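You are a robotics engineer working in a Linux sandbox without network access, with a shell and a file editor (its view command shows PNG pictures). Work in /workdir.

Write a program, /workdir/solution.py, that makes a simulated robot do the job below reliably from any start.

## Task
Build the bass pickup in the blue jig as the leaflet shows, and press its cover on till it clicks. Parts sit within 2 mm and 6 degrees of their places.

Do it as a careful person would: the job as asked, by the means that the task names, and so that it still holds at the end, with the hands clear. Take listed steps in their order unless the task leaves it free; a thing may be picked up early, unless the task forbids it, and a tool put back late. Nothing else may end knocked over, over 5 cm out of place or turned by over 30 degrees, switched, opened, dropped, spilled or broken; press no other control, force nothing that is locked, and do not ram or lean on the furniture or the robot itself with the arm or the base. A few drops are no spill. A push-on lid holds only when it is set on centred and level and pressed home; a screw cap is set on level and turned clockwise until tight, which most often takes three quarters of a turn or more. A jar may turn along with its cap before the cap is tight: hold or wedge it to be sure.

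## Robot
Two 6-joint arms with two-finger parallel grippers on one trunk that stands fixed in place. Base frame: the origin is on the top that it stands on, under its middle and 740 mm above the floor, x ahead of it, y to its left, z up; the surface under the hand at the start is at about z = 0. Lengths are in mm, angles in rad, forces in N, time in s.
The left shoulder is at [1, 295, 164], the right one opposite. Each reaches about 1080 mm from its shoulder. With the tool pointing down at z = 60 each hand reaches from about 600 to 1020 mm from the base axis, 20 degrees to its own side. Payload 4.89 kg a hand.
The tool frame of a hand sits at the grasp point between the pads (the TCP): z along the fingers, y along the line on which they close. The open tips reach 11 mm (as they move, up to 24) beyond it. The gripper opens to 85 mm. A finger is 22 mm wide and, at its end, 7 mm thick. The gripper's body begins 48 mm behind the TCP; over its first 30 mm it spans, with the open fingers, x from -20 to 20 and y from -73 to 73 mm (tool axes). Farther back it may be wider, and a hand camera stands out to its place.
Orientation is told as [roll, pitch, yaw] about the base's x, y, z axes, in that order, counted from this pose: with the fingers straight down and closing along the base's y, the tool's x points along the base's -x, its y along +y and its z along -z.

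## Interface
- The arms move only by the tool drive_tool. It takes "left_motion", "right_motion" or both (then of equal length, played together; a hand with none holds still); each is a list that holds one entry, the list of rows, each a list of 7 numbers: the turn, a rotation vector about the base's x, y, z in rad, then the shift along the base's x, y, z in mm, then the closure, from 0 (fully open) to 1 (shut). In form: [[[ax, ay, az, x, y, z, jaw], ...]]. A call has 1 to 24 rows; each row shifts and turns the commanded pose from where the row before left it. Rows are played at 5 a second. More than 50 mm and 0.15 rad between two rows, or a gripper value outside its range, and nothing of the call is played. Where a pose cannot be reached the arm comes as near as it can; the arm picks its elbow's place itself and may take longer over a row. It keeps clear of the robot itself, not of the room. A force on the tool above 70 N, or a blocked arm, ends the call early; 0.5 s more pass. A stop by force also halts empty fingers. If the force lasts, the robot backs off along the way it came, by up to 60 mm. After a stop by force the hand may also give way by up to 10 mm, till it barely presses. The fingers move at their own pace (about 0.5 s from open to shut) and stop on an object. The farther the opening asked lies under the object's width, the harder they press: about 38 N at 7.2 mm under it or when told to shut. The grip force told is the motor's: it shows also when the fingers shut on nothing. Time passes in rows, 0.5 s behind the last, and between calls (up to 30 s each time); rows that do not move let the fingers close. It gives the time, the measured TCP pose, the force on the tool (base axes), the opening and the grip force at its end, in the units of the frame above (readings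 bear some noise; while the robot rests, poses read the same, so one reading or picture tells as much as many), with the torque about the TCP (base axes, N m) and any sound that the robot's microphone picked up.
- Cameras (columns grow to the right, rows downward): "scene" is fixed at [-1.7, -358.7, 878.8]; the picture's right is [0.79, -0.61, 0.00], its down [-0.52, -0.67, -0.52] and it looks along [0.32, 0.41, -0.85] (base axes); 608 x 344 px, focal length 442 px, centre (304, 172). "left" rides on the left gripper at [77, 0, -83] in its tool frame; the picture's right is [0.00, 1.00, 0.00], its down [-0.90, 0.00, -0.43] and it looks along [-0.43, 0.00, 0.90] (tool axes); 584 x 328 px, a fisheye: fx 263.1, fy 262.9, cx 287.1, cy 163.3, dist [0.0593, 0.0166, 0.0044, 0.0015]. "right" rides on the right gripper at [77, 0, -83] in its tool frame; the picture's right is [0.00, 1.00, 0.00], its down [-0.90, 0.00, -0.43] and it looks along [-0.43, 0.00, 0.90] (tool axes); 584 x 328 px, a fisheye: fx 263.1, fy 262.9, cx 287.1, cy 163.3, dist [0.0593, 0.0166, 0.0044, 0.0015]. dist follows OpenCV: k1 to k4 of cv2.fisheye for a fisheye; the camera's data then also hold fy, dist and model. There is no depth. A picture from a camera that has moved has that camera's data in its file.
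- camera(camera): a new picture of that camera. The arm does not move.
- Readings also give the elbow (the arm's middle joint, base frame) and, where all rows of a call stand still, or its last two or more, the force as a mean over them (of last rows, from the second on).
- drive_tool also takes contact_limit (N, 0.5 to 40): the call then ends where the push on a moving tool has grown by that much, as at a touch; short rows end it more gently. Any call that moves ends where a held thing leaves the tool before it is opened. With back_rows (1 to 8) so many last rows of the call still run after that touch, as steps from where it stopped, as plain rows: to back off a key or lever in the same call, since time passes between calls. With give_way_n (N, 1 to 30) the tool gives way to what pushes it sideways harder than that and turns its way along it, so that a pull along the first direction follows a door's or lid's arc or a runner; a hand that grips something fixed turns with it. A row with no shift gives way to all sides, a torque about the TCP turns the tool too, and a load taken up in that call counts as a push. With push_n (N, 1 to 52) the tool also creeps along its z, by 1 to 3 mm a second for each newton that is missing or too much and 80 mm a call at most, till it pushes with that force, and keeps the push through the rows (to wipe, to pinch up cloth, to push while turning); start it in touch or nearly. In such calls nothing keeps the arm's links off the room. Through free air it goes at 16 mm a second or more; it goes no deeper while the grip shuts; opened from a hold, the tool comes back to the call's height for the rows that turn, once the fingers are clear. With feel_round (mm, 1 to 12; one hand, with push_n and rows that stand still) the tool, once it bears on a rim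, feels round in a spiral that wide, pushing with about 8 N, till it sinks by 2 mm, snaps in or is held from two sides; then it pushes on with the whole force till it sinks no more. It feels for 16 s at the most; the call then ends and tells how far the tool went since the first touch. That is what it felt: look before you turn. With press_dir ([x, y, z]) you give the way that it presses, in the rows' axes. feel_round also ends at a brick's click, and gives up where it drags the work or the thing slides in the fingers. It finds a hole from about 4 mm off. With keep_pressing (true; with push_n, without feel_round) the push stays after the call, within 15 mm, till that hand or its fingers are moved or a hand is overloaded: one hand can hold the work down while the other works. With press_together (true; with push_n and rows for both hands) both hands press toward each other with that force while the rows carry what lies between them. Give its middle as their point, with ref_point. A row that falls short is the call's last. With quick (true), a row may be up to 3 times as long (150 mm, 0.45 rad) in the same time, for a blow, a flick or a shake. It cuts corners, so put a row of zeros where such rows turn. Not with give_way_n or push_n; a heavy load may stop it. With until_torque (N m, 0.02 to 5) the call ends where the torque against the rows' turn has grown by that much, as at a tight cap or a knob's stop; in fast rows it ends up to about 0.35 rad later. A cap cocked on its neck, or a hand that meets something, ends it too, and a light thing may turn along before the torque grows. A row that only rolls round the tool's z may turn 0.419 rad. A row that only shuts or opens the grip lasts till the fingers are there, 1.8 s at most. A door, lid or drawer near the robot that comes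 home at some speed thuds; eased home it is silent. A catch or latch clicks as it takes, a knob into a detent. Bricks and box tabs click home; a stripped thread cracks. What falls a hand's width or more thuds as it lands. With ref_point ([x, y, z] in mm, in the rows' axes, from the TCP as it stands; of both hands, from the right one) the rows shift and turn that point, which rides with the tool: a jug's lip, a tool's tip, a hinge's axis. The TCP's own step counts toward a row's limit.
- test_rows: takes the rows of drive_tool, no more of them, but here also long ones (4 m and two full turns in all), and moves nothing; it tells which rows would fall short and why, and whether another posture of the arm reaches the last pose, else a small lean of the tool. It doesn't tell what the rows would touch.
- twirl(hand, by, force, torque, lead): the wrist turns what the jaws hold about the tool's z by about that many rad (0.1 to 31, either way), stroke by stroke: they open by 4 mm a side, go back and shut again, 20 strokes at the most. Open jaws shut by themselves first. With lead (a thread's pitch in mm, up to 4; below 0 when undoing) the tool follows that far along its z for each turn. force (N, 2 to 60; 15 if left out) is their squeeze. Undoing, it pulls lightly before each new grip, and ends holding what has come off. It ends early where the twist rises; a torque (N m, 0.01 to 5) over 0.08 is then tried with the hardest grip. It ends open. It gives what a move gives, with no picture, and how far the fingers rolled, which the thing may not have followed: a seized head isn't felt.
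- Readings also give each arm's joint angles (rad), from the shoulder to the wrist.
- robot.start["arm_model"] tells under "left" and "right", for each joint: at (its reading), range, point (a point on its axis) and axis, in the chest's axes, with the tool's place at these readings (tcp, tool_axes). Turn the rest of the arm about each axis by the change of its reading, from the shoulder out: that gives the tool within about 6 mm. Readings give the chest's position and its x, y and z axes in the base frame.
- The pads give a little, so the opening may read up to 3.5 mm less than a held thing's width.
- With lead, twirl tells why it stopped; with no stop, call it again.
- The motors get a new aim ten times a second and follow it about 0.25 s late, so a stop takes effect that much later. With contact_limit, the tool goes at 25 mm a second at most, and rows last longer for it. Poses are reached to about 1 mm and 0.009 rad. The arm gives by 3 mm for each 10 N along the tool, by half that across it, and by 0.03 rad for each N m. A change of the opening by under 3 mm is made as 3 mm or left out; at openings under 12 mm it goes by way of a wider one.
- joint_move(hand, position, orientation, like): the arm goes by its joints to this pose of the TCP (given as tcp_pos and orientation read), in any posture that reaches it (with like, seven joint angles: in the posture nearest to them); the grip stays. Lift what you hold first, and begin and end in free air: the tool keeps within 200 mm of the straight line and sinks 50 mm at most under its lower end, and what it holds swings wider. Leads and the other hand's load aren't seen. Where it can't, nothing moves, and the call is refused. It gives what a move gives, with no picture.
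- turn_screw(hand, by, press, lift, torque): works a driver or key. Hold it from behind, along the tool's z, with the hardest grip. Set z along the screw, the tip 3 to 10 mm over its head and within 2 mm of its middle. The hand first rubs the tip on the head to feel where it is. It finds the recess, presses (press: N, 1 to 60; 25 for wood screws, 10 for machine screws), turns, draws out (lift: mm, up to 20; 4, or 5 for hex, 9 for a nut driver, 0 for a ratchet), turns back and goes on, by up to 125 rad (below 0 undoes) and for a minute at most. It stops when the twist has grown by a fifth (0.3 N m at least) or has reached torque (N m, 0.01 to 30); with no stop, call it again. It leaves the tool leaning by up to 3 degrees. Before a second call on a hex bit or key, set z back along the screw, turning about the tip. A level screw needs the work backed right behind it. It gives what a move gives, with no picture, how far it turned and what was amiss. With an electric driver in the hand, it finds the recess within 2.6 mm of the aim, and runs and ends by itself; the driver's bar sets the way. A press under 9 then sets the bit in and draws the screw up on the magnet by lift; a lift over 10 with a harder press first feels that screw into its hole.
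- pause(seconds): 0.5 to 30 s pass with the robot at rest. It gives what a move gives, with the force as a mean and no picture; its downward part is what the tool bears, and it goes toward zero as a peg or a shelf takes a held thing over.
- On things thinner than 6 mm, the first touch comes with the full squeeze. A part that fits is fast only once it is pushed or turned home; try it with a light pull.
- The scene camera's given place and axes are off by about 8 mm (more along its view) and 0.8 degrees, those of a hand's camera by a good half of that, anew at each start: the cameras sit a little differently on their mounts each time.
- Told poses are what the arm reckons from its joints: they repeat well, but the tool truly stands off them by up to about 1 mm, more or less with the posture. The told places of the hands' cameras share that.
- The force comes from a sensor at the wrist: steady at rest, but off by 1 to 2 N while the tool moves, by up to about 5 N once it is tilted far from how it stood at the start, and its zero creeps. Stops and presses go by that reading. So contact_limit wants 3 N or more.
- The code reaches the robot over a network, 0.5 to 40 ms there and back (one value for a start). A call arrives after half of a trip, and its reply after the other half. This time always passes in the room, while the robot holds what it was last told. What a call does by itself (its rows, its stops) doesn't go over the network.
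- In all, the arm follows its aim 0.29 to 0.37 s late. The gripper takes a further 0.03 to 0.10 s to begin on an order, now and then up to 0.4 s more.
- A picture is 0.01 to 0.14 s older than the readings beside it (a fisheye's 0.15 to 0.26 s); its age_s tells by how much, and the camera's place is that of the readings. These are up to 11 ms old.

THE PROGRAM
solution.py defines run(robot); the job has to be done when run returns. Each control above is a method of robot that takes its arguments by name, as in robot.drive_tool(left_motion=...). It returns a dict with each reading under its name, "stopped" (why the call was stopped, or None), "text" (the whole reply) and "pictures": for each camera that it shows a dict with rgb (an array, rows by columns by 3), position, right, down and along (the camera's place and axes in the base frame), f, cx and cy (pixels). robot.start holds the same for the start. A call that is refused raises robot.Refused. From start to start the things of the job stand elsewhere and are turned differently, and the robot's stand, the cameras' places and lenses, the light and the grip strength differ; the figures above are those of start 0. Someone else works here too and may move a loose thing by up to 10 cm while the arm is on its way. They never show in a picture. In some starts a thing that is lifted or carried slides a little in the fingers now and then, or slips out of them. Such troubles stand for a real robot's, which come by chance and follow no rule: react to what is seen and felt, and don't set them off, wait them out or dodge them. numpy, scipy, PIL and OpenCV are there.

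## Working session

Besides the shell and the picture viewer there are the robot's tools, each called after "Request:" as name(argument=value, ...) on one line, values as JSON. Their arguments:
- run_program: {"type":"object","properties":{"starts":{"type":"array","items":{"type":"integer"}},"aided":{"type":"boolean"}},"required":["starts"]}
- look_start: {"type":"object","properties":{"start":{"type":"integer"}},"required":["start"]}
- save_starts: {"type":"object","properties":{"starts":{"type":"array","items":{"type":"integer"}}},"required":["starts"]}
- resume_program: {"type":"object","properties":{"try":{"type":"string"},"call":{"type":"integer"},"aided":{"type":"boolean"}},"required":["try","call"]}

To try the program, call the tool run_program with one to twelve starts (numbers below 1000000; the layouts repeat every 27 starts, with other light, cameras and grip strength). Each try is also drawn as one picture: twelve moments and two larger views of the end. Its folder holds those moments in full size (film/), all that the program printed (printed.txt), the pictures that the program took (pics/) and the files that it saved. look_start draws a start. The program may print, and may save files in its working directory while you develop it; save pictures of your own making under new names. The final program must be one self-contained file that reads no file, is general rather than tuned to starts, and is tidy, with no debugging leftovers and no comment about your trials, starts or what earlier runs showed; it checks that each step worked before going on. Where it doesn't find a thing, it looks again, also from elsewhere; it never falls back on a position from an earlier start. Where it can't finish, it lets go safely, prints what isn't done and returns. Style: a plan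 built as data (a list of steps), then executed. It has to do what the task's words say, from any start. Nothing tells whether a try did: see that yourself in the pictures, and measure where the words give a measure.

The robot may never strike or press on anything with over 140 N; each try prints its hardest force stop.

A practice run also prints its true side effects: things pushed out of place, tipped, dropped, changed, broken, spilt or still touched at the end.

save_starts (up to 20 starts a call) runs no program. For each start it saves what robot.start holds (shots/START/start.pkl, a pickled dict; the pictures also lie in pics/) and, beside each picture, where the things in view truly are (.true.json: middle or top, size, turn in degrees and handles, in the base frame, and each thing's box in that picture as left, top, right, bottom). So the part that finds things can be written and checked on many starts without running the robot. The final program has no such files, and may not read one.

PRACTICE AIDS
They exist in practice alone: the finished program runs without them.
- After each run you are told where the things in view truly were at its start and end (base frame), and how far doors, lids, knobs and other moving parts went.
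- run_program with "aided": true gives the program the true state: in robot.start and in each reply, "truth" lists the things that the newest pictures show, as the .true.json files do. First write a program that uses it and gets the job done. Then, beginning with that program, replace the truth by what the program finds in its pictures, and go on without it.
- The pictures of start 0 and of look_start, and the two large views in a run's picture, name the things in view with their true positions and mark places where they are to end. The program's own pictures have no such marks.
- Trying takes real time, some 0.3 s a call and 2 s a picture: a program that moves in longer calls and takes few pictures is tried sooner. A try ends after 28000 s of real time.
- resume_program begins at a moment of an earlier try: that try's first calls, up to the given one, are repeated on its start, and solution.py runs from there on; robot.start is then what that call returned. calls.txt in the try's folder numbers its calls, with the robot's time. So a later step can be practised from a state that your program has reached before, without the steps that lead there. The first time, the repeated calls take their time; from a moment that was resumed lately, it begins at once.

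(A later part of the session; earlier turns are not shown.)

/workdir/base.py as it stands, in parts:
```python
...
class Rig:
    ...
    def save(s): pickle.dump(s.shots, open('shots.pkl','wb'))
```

Request:
run_program(starts=[277,274,278,279,280,281,282,283,284,285,286,287], aided=false)

```text
start 277: the program ran to its end; ended at 1013 s after 713 calls; force stops 0; side effects: none; picture: runs/041_start277/film.png
truly, at the start (base frame, mm): blue pickup jig middle [385.0, -155.0, 17.0], turned -146.0 degrees; brass baseplate middle [460.0, 40.0, 25.0], turned -90.0 degrees; white spacer frame middle [347.0, 40.0, 18.0], turned -90.0 degrees; grey magnet bar middle [265.0, 40.0, 18.0], turned -90.0 degrees; copper-wound coil middle [353.0, -370.0, 15.0], turned -90.0 degrees; white spacer frame middle [391.0, 40.0, 18.0], turned -90.0 degrees; grey magnet bar middle [307.0, 40.0, 18.0], turned -90.0 degrees; copper-wound coil middle [405.0, -370.0, 15.0], turned -90.0 degrees; steel pole piece middle [268.0, -276.0, 10.0], turned -128.0 degrees; steel pole piece middle [322.0, -357.0, 18.0], turned -84.0 degrees; steel pole piece middle [280.0, -500.0, 10.0], turned 166.0 degrees; steel pole piece middle [317.0, -468.0, 10.0], turned -168.0 degrees; steel pole piece middle [234.0, -435.0, 18.0], turned 15.0 degrees; steel pole piece middle [426.0, -468.0, 5.0], turned 1.0 degrees; steel pole piece middle [314.0, -277.0, 10.0], turned 118.0 degrees; steel pole piece middle [222.0, -410.0, 9.0], turned 168.0 degrees
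truly, at the end (base frame, mm): blue pickup jig middle [385.0, -155.0, 17.0], turned -146.0 degrees; brass baseplate middle [386.0, -155.0, 38.0], turned -146.0 degrees; white spacer frame middle [379.0, -145.0, 34.0], turned -147.0 degrees; grey magnet bar middle [378.0, -145.0, 34.0], turned -147.0 degrees; copper-wound coil middle [379.0, -145.0, 43.0], turned -147.0 degrees; white spacer frame middle [393.0, -166.0, 34.0], turned -146.0 degrees; grey magnet bar middle [394.0, -166.0, 34.0], turned -146.0 degrees; copper-wound coil middle [393.0, -166.0, 43.0], turned -146.0 degrees; steel pole piece middle [408.0, -156.0, 46.0], turned 177.0 degrees; steel pole piece middle [392.0, -166.0, 46.0], turned -73.0 degrees; steel pole piece middle [409.0, -126.0, 46.0], turned 177.0 degrees; steel pole piece middle [363.0, -186.0, 46.0], turned 135.0 degrees; steel pole piece middle [378.0, -176.0, 46.0], turned 26.0 degrees; steel pole piece middle [349.0, -165.0, 46.0], turned 134.0 degrees; steel pole piece middle [423.0, -147.0, 46.0], turned 62.0 degrees; steel pole piece middle [379.0, -145.0, 46.0], turned -160.0 degrees
The pickup is built and its cover is on.

start 274: the program ran to its end; ended at 1049 s after 687 calls; force stops 0; side effects: none; picture: runs/041_start274/film.png
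truly, at the start (base frame, mm): blue pickup jig middle [326.0, -35.0, 17.0], turned -165.0 degrees; brass baseplate middle [460.0, 140.0, 25.0], turned -90.0 degrees; white spacer frame middle [347.0, 140.0, 18.0], turned -90.0 degrees; grey magnet bar middle [265.0, 140.0, 18.0], turned -90.0 degrees; copper-wound coil middle [353.0, -270.0, 15.0], turned -90.0 degrees; white spacer frame middle [391.0, 140.0, 18.0], turned -90.0 degrees; grey magnet bar middle [307.0, 140.0, 18.0], turned -90.0 degrees; copper-wound coil middle [405.0, -270.0, 15.0], turned -90.0 degrees; steel pole piece middle [388.0, -369.0, 10.0], turned -90.0 degrees; steel pole piece middle [293.0, -171.0, 10.0], turned 36.0 degrees; steel pole piece middle [201.0, -347.0, 10.0], turned -125.0 degrees; steel pole piece middle [173.0, -412.0, 10.0], turned 136.0 degrees; steel pole piece middle [331.0, -399.0, 10.0], turned 41.0 degrees; steel pole piece middle [262.0, -169.0, 5.0], turned 180.0 degrees; steel pole piece middle [354.0, -354.0, 18.0], turned -69.0 degrees; steel pole piece middle [295.0, -412.0, 10.0], turned 153.0 degrees
truly, at the end (base frame, mm): blue pickup jig middle [326.0, -35.0, 17.0], turned -165.0 degrees; brass baseplate middle [325.0, -35.0, 38.0], turned -165.0 degrees; white spacer frame middle [329.0, -47.0, 34.0], turned -165.0 degrees; grey magnet bar middle [322.0, -23.0, 34.0], turned -165.0 degrees; copper-wound coil middle [329.0, -47.0, 43.0], turned -165.0 degrees; white spacer frame middle [322.0, -23.0, 34.0], turned -165.0 degrees; grey magnet bar middle [328.0, -47.0, 34.0], turned -165.0 degrees; copper-wound coil middle [322.0, -22.0, 43.0], turned -165.0 degrees; steel pole piece middle [312.0, -52.0, 46.0], turned -30.0 degrees; steel pole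 piece middle [364.0, -37.0, 46.0], turned -40.0 degrees; steel pole piece middle [330.0, -47.0, 46.0], turned -132.0 degrees; steel pole piece middle [322.0, -22.0, 46.0], turned 135.0 degrees; steel pole piece middle [295.0, -56.0, 46.0], turned -14.0 degrees; steel pole piece middle [305.0, -27.0, 46.0], turned 115.0 degrees; steel pole piece middle [347.0, -42.0, 46.0], turned -77.0 degrees; steel pole piece middle [357.0, -13.0, 46.0], turned 143.0 degrees
near pole piece 5: the hand met something before it got to the pole piece
The pickup is built and its cover is on.

start 278: the program ran to its end; ended at 1202 s after 854 calls; force stops 0; side effects: none; picture: runs/041_start278/film.png
truly, at the start (base frame, mm): blue pickup jig middle [303.0, -104.0, 17.0], turned 107.0 degrees; brass baseplate middle [460.0, 90.0, 25.0], turned -90.0 degrees; white spacer frame middle [347.0, 90.0, 18.0], turned -90.0 degrees; grey magnet bar middle [265.0, 90.0, 18.0], turned -90.0 degrees; copper-wound coil middle [353.0, -320.0, 15.0], turned -90.0 degrees; white spacer frame middle [391.0, 90.0, 18.0], turned -90.0 degrees; grey magnet bar middle [307.0, 90.0, 18.0], turned -90.0 degrees; copper-wound coil middle [405.0, -320.0, 15.0], turned -90.0 degrees; steel pole piece middle [472.0, -221.0, 10.0], turned -125.0 degrees; steel pole piece middle [338.0, -224.0, 5.0], turned -1.0 degrees; steel pole piece middle [207.0, -357.0, 10.0], turned -38.0 degrees; steel pole piece middle [202.0, -318.0, 10.0], turned 144.0 degrees; steel pole piece middle [313.0, -463.0, 10.0], turned 164.0 degrees; steel pole piece middle [300.0, -256.0, 18.0], turned -180.0 degrees; steel pole piece middle [241.0, -221.0, 10.0], turned 3.0 degrees; steel pole piece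 middle [253.0, -428.0, 10.0], turned 24.0 degrees
truly, at the end (base frame, mm): blue pickup jig middle [303.0, -104.0, 17.0], turned 107.0 degrees; brass baseplate middle [304.0, -104.0, 38.0], turned -73.0 degrees; white spacer frame middle [292.0, -108.0, 34.0], turned -73.0 degrees; grey magnet bar middle [316.0, -101.0, 34.0], turned -73.0 degrees; copper-wound coil middle [292.0, -108.0, 43.0], turned -73.0 degrees; white spacer frame middle [316.0, -101.0, 34.0], turned -73.0 degrees; grey magnet bar middle [292.0, -107.0, 34.0], turned -74.0 degrees; copper-wound coil middle [316.0, -101.0, 43.0], turned -73.0 degrees; steel pole piece middle [292.0, -108.0, 46.0], turned -108.0 degrees; steel pole piece middle [311.0, -83.0, 46.0], turned -39.0 degrees; steel pole piece middle [326.0, -135.0, 46.0], turned -108.0 degrees; steel pole piece middle [282.0, -74.0, 46.0], turned -154.0 degrees; steel pole piece middle [306.0, -66.0, 46.0], turned 10.0 degrees; steel pole piece middle [297.0, -125.0, 46.0], turned -167.0 degrees; steel pole piece middle [302.0, -142.0, 46.0], turned -3.0 degrees; steel pole piece middle [321.0, -118.0, 46.0], turned -4.0 degrees
near spacer: the spacer slipped out of the fingers
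near pole piece 4: the pole piece slipped out of the fingers
near pole piece 5: the pole piece slipped out of the fingers
near pole piece 5: the fingers missed the pole piece
The pickup is built and its cover is on.

start 279: the program ran to its end; ended at 824 s after 567 calls; force stops 0; side effects: none; picture: runs/041_start279/film.png
truly, at the start (base frame, mm): blue pickup jig middle [407.0, 76.0, 17.0], turned 91.0 degrees; brass baseplate middle [460.0, 290.0, 25.0], turned -90.0 degrees; white spacer frame middle [347.0, 290.0, 18.0], turned -90.0 degrees; grey magnet bar middle [265.0, 290.0, 18.0], turned -90.0 degrees; copper-wound coil middle [353.0, -120.0, 15.0], turned -90.0 degrees; white spacer frame middle [391.0, 290.0, 18.0], turned -90.0 degrees; grey magnet bar middle [307.0, 290.0, 18.0], turned -90.0 degrees; copper-wound coil middle [405.0, -120.0, 15.0], turned -90.0 degrees; steel pole piece middle [237.0, -90.0, 18.0], turned 1.0 degrees; steel pole piece middle [406.0, -198.0, 18.0], turned 99.0 degrees; steel pole piece middle [205.0, -150.0, 10.0], turned -136.0 degrees; steel pole piece middle [278.0, -262.0, 10.0], turned -179.0 degrees; steel pole piece middle [231.0, -146.0, 18.0], turned 58.0 degrees; steel pole piece middle [376.0, -39.0, 18.0], turned -65.0 degrees; steel pole piece middle [427.0, -29.0, 10.0], turned 152.0 degrees; steel pole piece middle [319.0, -218.0, 10.0], turned 91.0 degrees
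truly, at the end (base frame, mm): blue pickup jig middle [407.0, 76.0, 17.0], turned 91.0 degrees; brass baseplate middle [408.0, 76.0, 38.0], turned -89.0 degrees; white spacer frame middle [420.0, 76.0, 34.0], turned -89.0 degrees; grey magnet bar middle [421.0, 77.0, 34.0], turned -89.0 degrees; copper-wound coil middle [420.0, 76.0, 43.0], turned -89.0 degrees; white spacer frame middle [395.0, 76.0, 34.0], turned -89.0 degrees; grey magnet bar middle [395.0, 77.0, 34.0], turned -89.0 degrees; copper-wound coil middle [396.0, 76.0, 43.0], turned -89.0 degrees; steel pole piece middle [395.0, 76.0, 46.0], turned 3.0 degrees; steel pole piece middle [395.0, 112.0, 46.0], turned 101.0 degrees; steel pole piece middle [421.0, 58.0, 46.0], turned -134.0 degrees; steel pole piece middle [420.0, 94.0, 46.0], turned -177.0 degrees; steel pole piece middle [395.0, 94.0, 46.0], turned 59.0 degrees; steel pole piece middle [396.0, 58.0, 46.0], turned -64.0 degrees; steel pole piece middle [396.0, 40.0, 46.0], turned 153.0 degrees; steel pole piece middle [421.0, 40.0, 46.0], turned 92.0 degrees
The pickup is built and its cover is on.

start 280: the program ran to its end; ended at 751 s after 540 calls; force stops 0; side effects: none; picture: runs/041_start280/film.png
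truly, at the start (base frame, mm): blue pickup jig middle [250.0, 140.0, 17.0], turned 126.0 degrees; brass baseplate middle [410.0, 340.0, 25.0], turned -90.0 degrees; white spacer frame middle [297.0, 340.0, 18.0], turned -90.0 degrees; grey magnet bar middle [215.0, 340.0, 18.0], turned -90.0 degrees; copper-wound coil middle [303.0, -70.0, 15.0], turned -90.0 degrees; white spacer frame middle [341.0, 340.0, 18.0], turned -90.0 degrees; grey magnet bar middle [257.0, 340.0, 18.0], turned -90.0 degrees; copper-wound coil middle [353.0, -39.0, 15.0], turned -96.0 degrees; steel pole piece middle [181.0, 6.0, 18.0], turned 81.0 degrees; steel pole piece middle [272.0, -9.0, 18.0], turned 159.0 degrees; steel pole piece middle [272.0, -62.0, 18.0], turned -23.0 degrees; steel pole piece middle [283.0, -218.0, 10.0], turned 138.0 degrees; steel pole piece middle [238.0, -211.0, 10.0], turned 53.0 degrees; steel pole piece middle [369.0, -146.0, 18.0], turned 78.0 degrees; steel pole piece middle [185.0, -18.0, 18.0], turned -30.0 degrees; steel pole piece middle [144.0, -183.0, 10.0], turned -2.0 degrees
truly, at the end (base frame, mm): blue pickup jig middle [250.0, 140.0, 17.0], turned 126.0 degrees; brass baseplate middle [250.0, 140.0, 38.0], turned -54.0 degrees; white spacer frame middle [240.0, 133.0, 34.0], turned -54.0 degrees; grey magnet bar middle [260.0, 148.0, 34.0], turned -54.0 degrees; copper-wound coil middle [260.0, 148.0, 43.0], turned -54.0 degrees; white spacer frame middle [260.0, 148.0, 34.0], turned -54.0 degrees; grey magnet bar middle [240.0, 133.0, 34.0], turned -54.0 degrees; copper-wound coil middle [240.0, 133.0, 43.0], turned -54.0 degrees; steel pole piece middle [251.0, 119.0, 46.0], turned 117.0 degrees; steel pole piece middle [262.0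, 104.0, 46.0], turned 150.0 degrees; steel pole piece middle [230.0, 148.0, 46.0], turned -32.0 degrees; steel pole piece middle [239.0, 176.0, 46.0], turned 130.0 degrees; steel pole piece middle [250.0, 162.0, 46.0], turned 67.0 degrees; steel pole piece middle [282.0, 118.0, 46.0], turned 114.0 degrees; steel pole piece middle [240.0, 133.0, 46.0], turned -39.0 degrees; steel pole piece middle [260.0, 147.0, 46.0], turned -11.0 degrees
The pickup is built and its cover is on.

start 281: the program ran to its end; ended at 981 s after 683 calls; force stops 0; side effects: none; picture: runs/041_start281/film.png
truly, at the start (base frame, mm): blue pickup jig middle [360.0, 85.0, 17.0], turned -90.0 degrees; brass baseplate middle [460.0, 290.0, 25.0], turned -90.0 degrees; white spacer frame middle [347.0, 290.0, 18.0], turned -90.0 degrees; grey magnet bar middle [265.0, 290.0, 18.0], turned -90.0 degrees; copper-wound coil middle [366.0, -87.0, 15.0], turned -89.0 degrees; white spacer frame middle [391.0, 290.0, 18.0], turned -90.0 degrees; grey magnet bar middle [307.0, 290.0, 18.0], turned -90.0 degrees; copper-wound coil middle [405.0, -120.0, 15.0], turned -90.0 degrees; steel pole piece middle [310.0, -28.0, 10.0], turned -92.0 degrees; steel pole piece middle [397.0, -39.0, 18.0], turned 2.0 degrees; steel pole piece middle [322.0, -202.0, 18.0], turned 177.0 degrees; steel pole piece middle [270.0, -234.0, 10.0], turned -24.0 degrees; steel pole piece middle [221.0, -167.0, 10.0], turned -83.0 degrees; steel pole piece middle [414.0, -203.0, 18.0], turned -92.0 degrees; steel pole piece middle [300.0, -88.0, 18.0], turned 180.0 degrees; steel pole piece middle [222.0, -145.0, 5.0], turned -24.0 degrees
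truly, at the end (base frame, mm): blue pickup jig middle [360.0, 85.0, 17.0], turned -90.0 degrees; brass baseplate middle [361.0, 85.0, 38.0], turned -90.0 degrees; white spacer frame middle [348.0, 84.0, 34.0], turned -90.0 degrees; grey magnet bar middle [348.0, 85.0, 34.0], turned -90.0 degrees; copper-wound coil middle [373.0, 84.0, 43.0], turned -90.0 degrees; white spacer frame middle [373.0, 84.0, 34.0], turned -90.0 degrees; grey magnet bar middle [373.0, 85.0, 34.0], turned -90.0 degrees; copper-wound coil middle [349.0, 84.0, 43.0], turned -90.0 degrees; steel pole piece middle [374.0, 102.0, 46.0], turned -93.0 degrees; steel pole piece middle [374.0, 120.0, 46.0], turned 3.0 degrees; steel pole piece middle [373.0, 48.0, 46.0], turned 176.0 degrees; steel pole piece middle [348.0, 84.0, 46.0], turned -24.0 degrees; steel pole piece middle [348.0, 120.0, 46.0], turned -83.0 degrees; steel pole piece middle [373.0, 66.0, 46.0], turned -93.0 degrees; steel pole piece middle [373.0, 84.0, 46.0], turned 180.0 degrees; steel pole piece middle [348.0, 49.0, 46.0], turned -52.0 degrees
cover: the cover is no longer where it was
The pickup is built and its cover is on.

start 282: the program ran to its end; ended at 930 s after 634 calls; force stops 0; side effects: none; picture: runs/041_start282/film.png
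truly, at the start (base frame, mm): blue pickup jig middle [408.0, 88.0, 17.0], turned -106.0 degrees; brass baseplate middle [460.0, 290.0, 25.0], turned -90.0 degrees; white spacer frame middle [347.0, 290.0, 18.0], turned -90.0 degrees; grey magnet bar middle [265.0, 290.0, 18.0], turned -90.0 degrees; copper-wound coil middle [353.0, -91.0, 15.0], turned 99.0 degrees; white spacer frame middle [391.0, 290.0, 18.0], turned -90.0 degrees; grey magnet bar middle [307.0, 290.0, 18.0], turned -90.0 degrees; copper-wound coil middle [405.0, -120.0, 15.0], turned -90.0 degrees; steel pole piece middle [358.0, -215.0, 10.0], turned 39.0 degrees; steel pole piece middle [391.0, -211.0, 9.0], turned -139.0 degrees; steel pole piece middle [321.0, -250.0, 10.0], turned 128.0 degrees; steel pole piece middle [225.0, -242.0, 10.0], turned -38.0 degrees; steel pole piece middle [206.0, -202.0, 10.0], turned -78.0 degrees; steel pole piece middle [253.0, -25.0, 5.0], turned -178.0 degrees; steel pole piece middle [478.0, -115.0, 18.0], turned -79.0 degrees; steel pole piece middle [170.0, -249.0, 10.0], turned -141.0 degrees
truly, at the end (base frame, mm): blue pickup jig middle [408.0, 88.0, 17.0], turned -106.0 degrees; brass baseplate middle [409.0, 89.0, 38.0], turned -106.0 degrees; white spacer frame middle [397.0, 92.0, 34.0], turned -106.0 degrees; grey magnet bar middle [398.0, 92.0, 34.0], turned -106.0 degrees; copper-wound coil middle [421.0, 85.0, 43.0], turned 74.0 degrees; white spacer frame middle [421.0, 86.0, 34.0], turned -106.0 degrees; grey magnet bar middle [421.0, 85.0, 34.0], turned -106.0 degrees; copper-wound coil middle [397.0, 92.0, 43.0], turned -106.0 degrees; steel pole piece middle [417.0, 68.0, 46.0], turned 112.0 degrees; steel pole piece middle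 [392.0, 75.0, 46.0], turned -147.0 degrees; steel pole piece middle [412.0, 51.0, 46.0], turned 135.0 degrees; steel pole piece middle [402.0, 109.0, 46.0], turned -30.0 degrees; steel pole piece middle [406.0, 127.0, 46.0], turned -94.0 degrees; steel pole piece middle [387.0, 58.0, 46.0], turned -143.0 degrees; steel pole piece middle [431.0, 120.0, 46.0], turned -72.0 degrees; steel pole piece middle [426.0, 103.0, 46.0], turned 65.0 degrees
The pickup is built and its cover is on.

start 283: the program ran to its end; ended at 1392 s after 1001 calls; force stops 0; side effects: none; picture: runs/041_start283/film.png
truly, at the start (base frame, mm): blue pickup jig middle [360.0, 85.0, 17.0], turned -90.0 degrees; brass baseplate middle [460.0, 290.0, 25.0], turned -90.0 degrees; white spacer frame middle [347.0, 290.0, 18.0], turned -90.0 degrees; grey magnet bar middle [265.0, 290.0, 18.0], turned -90.0 degrees; copper-wound coil middle [353.0, -120.0, 15.0], turned -90.0 degrees; white spacer frame middle [391.0, 290.0, 18.0], turned -90.0 degrees; grey magnet bar middle [307.0, 290.0, 18.0], turned -90.0 degrees; copper-wound coil middle [405.0, -120.0, 15.0], turned -90.0 degrees; steel pole piece middle [230.0, -29.0, 10.0], turned -74.0 degrees; steel pole piece middle [474.0, -40.0, 18.0], turned -11.0 degrees; steel pole piece middle [216.0, -212.0, 10.0], turned 23.0 degrees; steel pole piece middle [237.0, -158.0, 18.0], turned 114.0 degrees; steel pole piece middle [229.0, -255.0, 10.0], turned 117.0 degrees; steel pole piece middle [485.0, -203.0, 18.0], turned -111.0 degrees; steel pole piece middle [397.0, -21.0, 10.0], turned -97.0 degrees; steel pole piece middle [281.0, -261.0, 10.0], turned -173.0 degrees
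truly, at the end (base frame, mm): blue pickup jig middle [360.0, 85.0, 17.0], turned -90.0 degrees; brass baseplate middle [361.0, 86.0, 38.0], turned -90.0 degrees; white spacer frame middle [373.0, 85.0, 34.0], turned -90.0 degrees; grey magnet bar middle [347.0, 87.0, 34.0], turned -90.0 degrees; copper-wound coil middle [349.0, 85.0, 43.0], turned -90.0 degrees; white spacer frame middle [348.0, 86.0, 34.0], turned -90.0 degrees; grey magnet bar middle [373.0, 86.0, 34.0], turned -91.0 degrees; copper-wound coil middle [374.0, 86.0, 43.0], turned -90.0 degrees; steel pole piece middle [373.0, 86.0, 46.0], turned -97.0 degrees; steel pole piece middle [373.0, 104.0, 46.0], turned -11.0 degrees; steel pole piece middle [349.0, 85.0, 46.0], turned 0.0 degrees; steel pole piece middle [373.0, 68.0, 46.0], turned 114.0 degrees; steel pole piece middle [349.0, 49.0, 46.0], turned 120.0 degrees; steel pole piece middle [348.0, 121.0, 46.0], turned -110.0 degrees; steel pole piece middle [374.0, 122.0, 46.0], turned -99.0 degrees; steel pole piece middle [348.0, 67.0, 46.0], turned -172.0 degrees
far magnet: the magnet did not go in
near magnet: the magnet did not go in
near magnet: the magnet did not go in
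near magnet: the magnet did not go in
near magnet: the magnet did not go in
near magnet: the magnet did not go in
The pickup is built and its cover is on.

start 284: the program ran to its end; ended at 907 s after 634 calls; force stops 0; side effects: none; picture: runs/041_start284/film.png
truly, at the start (base frame, mm): blue pickup jig middle [269.0, 170.0, 17.0], turned -10.0 degrees; brass baseplate middle [403.0, 350.0, 25.0], turned -89.0 degrees; white spacer frame middle [290.0, 347.0, 18.0], turned -89.0 degrees; grey magnet bar middle [208.0, 345.0, 18.0], turned -89.0 degrees; copper-wound coil middle [317.0, -22.0, 15.0], turned -90.0 degrees; white spacer frame middle [334.0, 348.0, 18.0], turned -89.0 degrees; grey magnet bar middle [250.0, 346.0, 18.0], turned -89.0 degrees; copper-wound coil middle [359.0, -61.0, 15.0], turned -89.0 degrees; steel pole piece middle [318.0, -114.0, 18.0], turned -19.0 degrees; steel pole piece middle [302.0, -162.0, 10.0], turned 28.0 degrees; steel pole piece middle [153.0, -63.0, 10.0], turned 106.0 degrees; steel pole piece middle [166.0, -126.0, 10.0], turned -134.0 degrees; steel pole piece middle [213.0, -96.0, 18.0], turned 56.0 degrees; steel pole piece middle [167.0, 16.0, 10.0], turned -139.0 degrees; steel pole piece middle [374.0, -170.0, 5.0], turned -3.0 degrees; steel pole piece middle [254.0, -64.0, 18.0], turned -179.0 degrees
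truly, at the end (base frame, mm): blue pickup jig middle [269.0, 170.0, 17.0], turned -10.0 degrees; brass baseplate middle [270.0, 170.0, 38.0], turned -10.0 degrees; white spacer frame middle [272.0, 182.0, 34.0], turned -9.0 degrees; grey magnet bar middle [268.0, 159.0, 34.0], turned -9.0 degrees; copper-wound coil middle [272.0, 183.0, 43.0], turned -9.0 degrees; white spacer frame middle [268.0, 158.0, 34.0], turned -10.0 degrees; grey magnet bar middle [272.0, 183.0, 34.0], turned -10.0 degrees; copper-wound coil middle [268.0, 158.0, 43.0], turned -9.0 degrees; steel pole piece middle [290.0, 180.0, 46.0], turned -28.0 degrees; steel pole piece middle [250.0, 160.0, 46.0], turned 20.0 degrees; steel pole piece middle [273.0, 183.0, 46.0], turned 74.0 degrees; steel pole piece middle [232.0, 164.0, 46.0], turned -94.0 degrees; steel pole piece middle [268.0, 157.0, 46.0], turned 94.0 degrees; steel pole piece middle [237.0, 189.0, 46.0], turned -104.0 degrees; steel pole piece middle [303.0, 152.0, 46.0], turned 137.0 degrees; steel pole piece middle [255.0, 186.0, 46.0], turned 172.0 degrees
far magnet: the magnet slipped out of the fingers
The pickup is built and its cover is on.

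start 285: the program ran to its end; ended at 808 s after 567 calls; force stops 0; side effects: none; picture: runs/041_start285/film.png
truly, at the start (base frame, mm): blue pickup jig middle [250.0, 132.0, 17.0], turned -11.0 degrees; brass baseplate middle [410.0, 340.0, 25.0], turned -90.0 degrees; white spacer frame middle [297.0, 340.0, 18.0], turned -90.0 degrees; grey magnet bar middle [215.0, 340.0, 18.0], turned -90.0 degrees; copper-wound coil middle [303.0, -70.0, 15.0], turned -90.0 degrees; white spacer frame middle [341.0, 340.0, 18.0], turned -90.0 degrees; grey magnet bar middle [257.0, 340.0, 18.0], turned -90.0 degrees; copper-wound coil middle [355.0, -70.0, 15.0], turned -90.0 degrees; steel pole piece middle [291.0, 7.0, 18.0], turned -122.0 degrees; steel pole piece middle [392.0, 29.0, 10.0], turned 156.0 degrees; steel pole piece middle [167.0, -120.0, 10.0], turned -100.0 degrees; steel pole piece middle [263.0, -184.0, 10.0], turned -94.0 degrees; steel pole piece middle [154.0, -61.0, 10.0], turned -47.0 degrees; steel pole piece middle [301.0, -167.0, 10.0], turned 7.0 degrees; steel pole piece middle [347.0, 7.0, 18.0], turned -114.0 degrees; steel pole piece middle [250.0, -70.0, 18.0], turned 180.0 degrees
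truly, at the end (base frame, mm): blue pickup jig middle [250.0, 132.0, 17.0], turned -11.0 degrees; brass baseplate middle [250.0, 133.0, 38.0], turned -11.0 degrees; white spacer frame middle [252.0, 145.0, 34.0], turned -11.0 degrees; grey magnet bar middle [247.0, 121.0, 34.0], turned -11.0 degrees; copper-wound coil middle [252.0, 145.0, 43.0], turned -12.0 degrees; white spacer frame middle [247.0, 120.0, 34.0], turned -11.0 degrees; grey magnet bar middle [252.0, 145.0, 34.0], turned -11.0 degrees; copper-wound coil middle [247.0, 121.0, 43.0], turned -11.0 degrees; steel pole piece middle [216.0, 153.0, 46.0], turned -111.0 degrees; steel pole piece middle [252.0, 146.0, 46.0], turned 144.0 degrees; steel pole piece middle [211.0, 128.0, 46.0], turned -45.0 degrees; steel pole piece middle [265.0, 117.0, 46.0], turned -39.0 degrees; steel pole piece middle [287.0, 138.0, 46.0], turned -36.0 degrees; steel pole piece middle [247.0, 121.0, 46.0], turned 86.0 degrees; steel pole piece middle [234.0, 149.0, 46.0], turned -103.0 degrees; steel pole piece middle [269.0, 142.0, 46.0], turned -169.0 degrees
The pickup is built and its cover is on.

start 286: the program ran to its end; ended at 753 s after 540 calls; force stops 0; side effects: none; picture: runs/041_start286/film.png
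truly, at the start (base frame, mm): blue pickup jig middle [310.0, 135.0, 17.0], turned -90.0 degrees; brass baseplate middle [410.0, 340.0, 25.0], turned -90.0 degrees; white spacer frame middle [297.0, 340.0, 18.0], turned -90.0 degrees; grey magnet bar middle [215.0, 340.0, 18.0], turned -90.0 degrees; copper-wound coil middle [303.0, -70.0, 15.0], turned -90.0 degrees; white spacer frame middle [341.0, 340.0, 18.0], turned -90.0 degrees; grey magnet bar middle [257.0, 340.0, 18.0], turned -90.0 degrees; copper-wound coil middle [343.0, -134.0, 15.0], turned 89.0 degrees; steel pole piece middle [427.0, -153.0, 18.0], turned -34.0 degrees; steel pole piece middle [180.0, 30.0, 10.0], turned -18.0 degrees; steel pole piece middle [193.0, -166.0, 10.0], turned 35.0 degrees; steel pole piece middle [280.0, -169.0, 10.0], turned -90.0 degrees; steel pole piece middle [260.0, -219.0, 10.0], turned -23.0 degrees; steel pole piece middle [226.0, 30.0, 10.0], turned -138.0 degrees; steel pole piece middle [344.0, 12.0, 18.0], turned 131.0 degrees; steel pole piece middle [227.0, -162.0, 10.0], turned -44.0 degrees
truly, at the end (base frame, mm): blue pickup jig middle [310.0, 135.0, 17.0], turned -90.0 degrees; brass baseplate middle [311.0, 135.0, 38.0], turned -90.0 degrees; white spacer frame middle [299.0, 135.0, 34.0], turned -90.0 degrees; grey magnet bar middle [298.0, 134.0, 34.0], turned -90.0 degrees; copper-wound coil middle [324.0, 136.0, 43.0], turned -90.0 degrees; white spacer frame middle [323.0, 136.0, 34.0], turned -90.0 degrees; grey magnet bar middle [323.0, 135.0, 34.0], turned -90.0 degrees; copper-wound coil middle [299.0, 135.0, 43.0], turned 90.0 degrees; steel pole piece middle [324.0, 100.0, 46.0], turned -35.0 degrees; steel pole piece middle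 [323.0, 135.0, 46.0], turned -11.0 degrees; steel pole piece middle [298.0, 135.0, 46.0], turned 35.0 degrees; steel pole piece middle [298.0, 153.0, 46.0], turned -91.0 degrees; steel pole piece middle [299.0, 117.0, 46.0], turned -23.0 degrees; steel pole piece middle [323.0, 154.0, 46.0], turned -138.0 degrees; steel pole piece middle [323.0, 172.0, 46.0], turned 131.0 degrees; steel pole piece middle [299.0, 171.0, 46.0], turned -44.0 degrees
The pickup is built and its cover is on.

start 287: the program ran to its end; ended at 882 s after 616 calls; force stops 0; side effects: none; picture: runs/041_start287/film.png
truly, at the start (base frame, mm): blue pickup jig middle [310.0, 135.0, 17.0], turned -90.0 degrees; brass baseplate middle [410.0, 340.0, 25.0], turned -90.0 degrees; white spacer frame middle [297.0, 340.0, 18.0], turned -90.0 degrees; grey magnet bar middle [215.0, 340.0, 18.0], turned -90.0 degrees; copper-wound coil middle [303.0, -70.0, 15.0], turned -90.0 degrees; white spacer frame middle [341.0, 340.0, 18.0], turned -90.0 degrees; grey magnet bar middle [257.0, 340.0, 18.0], turned -90.0 degrees; copper-wound coil middle [355.0, -70.0, 15.0], turned -90.0 degrees; steel pole piece middle [378.0, 27.0, 10.0], turned 54.0 degrees; steel pole piece middle [349.0, 34.0, 5.0], turned 179.0 degrees; steel pole piece middle [170.0, -151.0, 10.0], turned 150.0 degrees; steel pole piece middle [234.0, -169.0, 10.0], turned -17.0 degrees; steel pole piece middle [83.0, -177.0, 10.0], turned 172.0 degrees; steel pole piece middle [168.0, 28.0, 10.0], turned -158.0 degrees; steel pole piece middle [273.0, -38.0, 18.0], turned -112.0 degrees; steel pole piece middle [79.0, -210.0, 10.0], turned -102.0 degrees
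truly, at the end (base frame, mm): blue pickup jig middle [310.0, 135.0, 17.0], turned -90.0 degrees; brass baseplate middle [311.0, 136.0, 38.0], turned -90.0 degrees; white spacer frame middle [298.0, 135.0, 34.0], turned -90.0 degrees; grey magnet bar middle [298.0, 136.0, 34.0], turned -90.0 degrees; copper-wound coil middle [299.0, 135.0, 43.0], turned -90.0 degrees; white spacer frame middle [324.0, 136.0, 34.0], turned -90.0 degrees; grey magnet bar middle [323.0, 136.0, 34.0], turned -90.0 degrees; copper-wound coil middle [324.0, 135.0, 43.0], turned -90.0 degrees; steel pole piece middle [324.0, 172.0, 46.0], turned 54.0 degrees; steel pole piece middle [299.0, 99.0, 46.0], turned -79.0 degrees; steel pole piece middle [299.0, 172.0, 46.0], turned 149.0 degrees; steel pole piece middle [324.0, 99.0, 46.0], turned -14.0 degrees; steel pole piece middle [298.0, 135.0, 46.0], turned -167.0 degrees; steel pole piece middle [324.0, 135.0, 46.0], turned 179.0 degrees; steel pole piece middle [324.0, 154.0, 46.0], turned -112.0 degrees; steel pole piece middle [298.0, 117.0, 46.0], turned -79.0 degrees
near coil: the coil slipped out of the fingers
The pickup is built and its cover is on.
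```

```bash
cd /workdir; cmp solution.py sol_clean_041.py && cmp solution.py runs/041_start287/solution.py && echo same; ls runs/041_start278/film; python - <<'EOF'
from PIL import Image, ImageDraw
import glob
ss=[277,274,*range(278,288)]
a=Image.new('RGB',(584*3,328*4))
for i,s in enumerate(ss):
    f=sorted(glob.glob(f'runs/041_start{s}/pics/*.png'),key=lambda f:int(f.split('/')[-1].split('_')[0]))[-1]
    im=Image.open(f).convert('RGB'); w,h=im.size; im=im.crop((w//2-146,40,w//2+146,204)).resize((584,328),Image.LANCZOS); ImageDraw.Draw(im).text((5,5),str(s),fill=(255,255,0)); a.paste(im,(584*(i%3),328*(i//3)))
a.save('v/end_hand.png')
a=Image.new('RGB',(608*3,344*4))
for i,s in enumerate(ss):
    f=sorted(glob.glob(f'runs/041_start{s}/film/*.png'))[-1]
    im=Image.open(f).convert('RGB').resize((608,344)); ImageDraw.Draw(im).text((5,15),f'{s} {f.split("/")[-1]}',fill=(255,255,0)); a.paste(im,(608*(i%3),344*(i//3)))
a.save('v/end_scene.png')
EOF
cat src/8_plan.py
```

```text
same
00_0s.png
01_41s.png
02_99s.png
03_146s.png
04_207s.png
05_288s.png
06_439s.png
07_604s.png
08_785s.png
09_922s.png
10_1082s.png
11_1202s.png
# ---------------------------------------------------------------- the plan

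# A part's seat lies at an offset from its host; `entry` tells how far over it the two first meet.
Step = namedtuple("Step", "name shape host offset entry")
ROWS = {"far": ROW_Y, "near": -ROW_Y}
COIL_FOOT = PLATE_THICK + SPACER_THICK

PLAN = [
    Step("baseplate", PLATE, "jig", (0, 0, PLATE_SEAT), 6.0),
    *[Step(f"{row} spacer", SPACER, "baseplate", (0, y, PLATE_THICK), PIN_TOP - PLATE_THICK)
      for row, y in ROWS.items()],
    *[Step(f"{row} magnet", MAGNET, f"{row} spacer", (0, 0, 0), SPACER_THICK) for row in ROWS],
    *[Step(f"{row} coil", COIL, "baseplate", (0, y, COIL_FOOT), PIN_TOP - COIL_FOOT) for row, y in ROWS.items()],
    *[Step(f"{row} pole piece {k + 1}", POLE, f"{row} coil", (x, 0, POLE_LONG / 2), COIL_THICK + 1)
      for row in ROWS for k, x in enumerate(POLE_XS)],
    Step("cover", COVER, "baseplate", (0, 0, PLATE_THICK), 6.8),
]


def run(robot):
    job = Job(robot)
    try:
        job.prepare()
        for step in PLAN:
            job.build(step)
    except Exception as reason:     # whatever ends the job early, the hand must still let go and clear off
        print(f"Stopped: {reason}")
    job.withdraw()
    undone = [step.name for step in PLAN if step.name not in job.built]
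    print("Not done: " + ", ".join(undone) if undone else "The pickup is built and its cover is on.")
```

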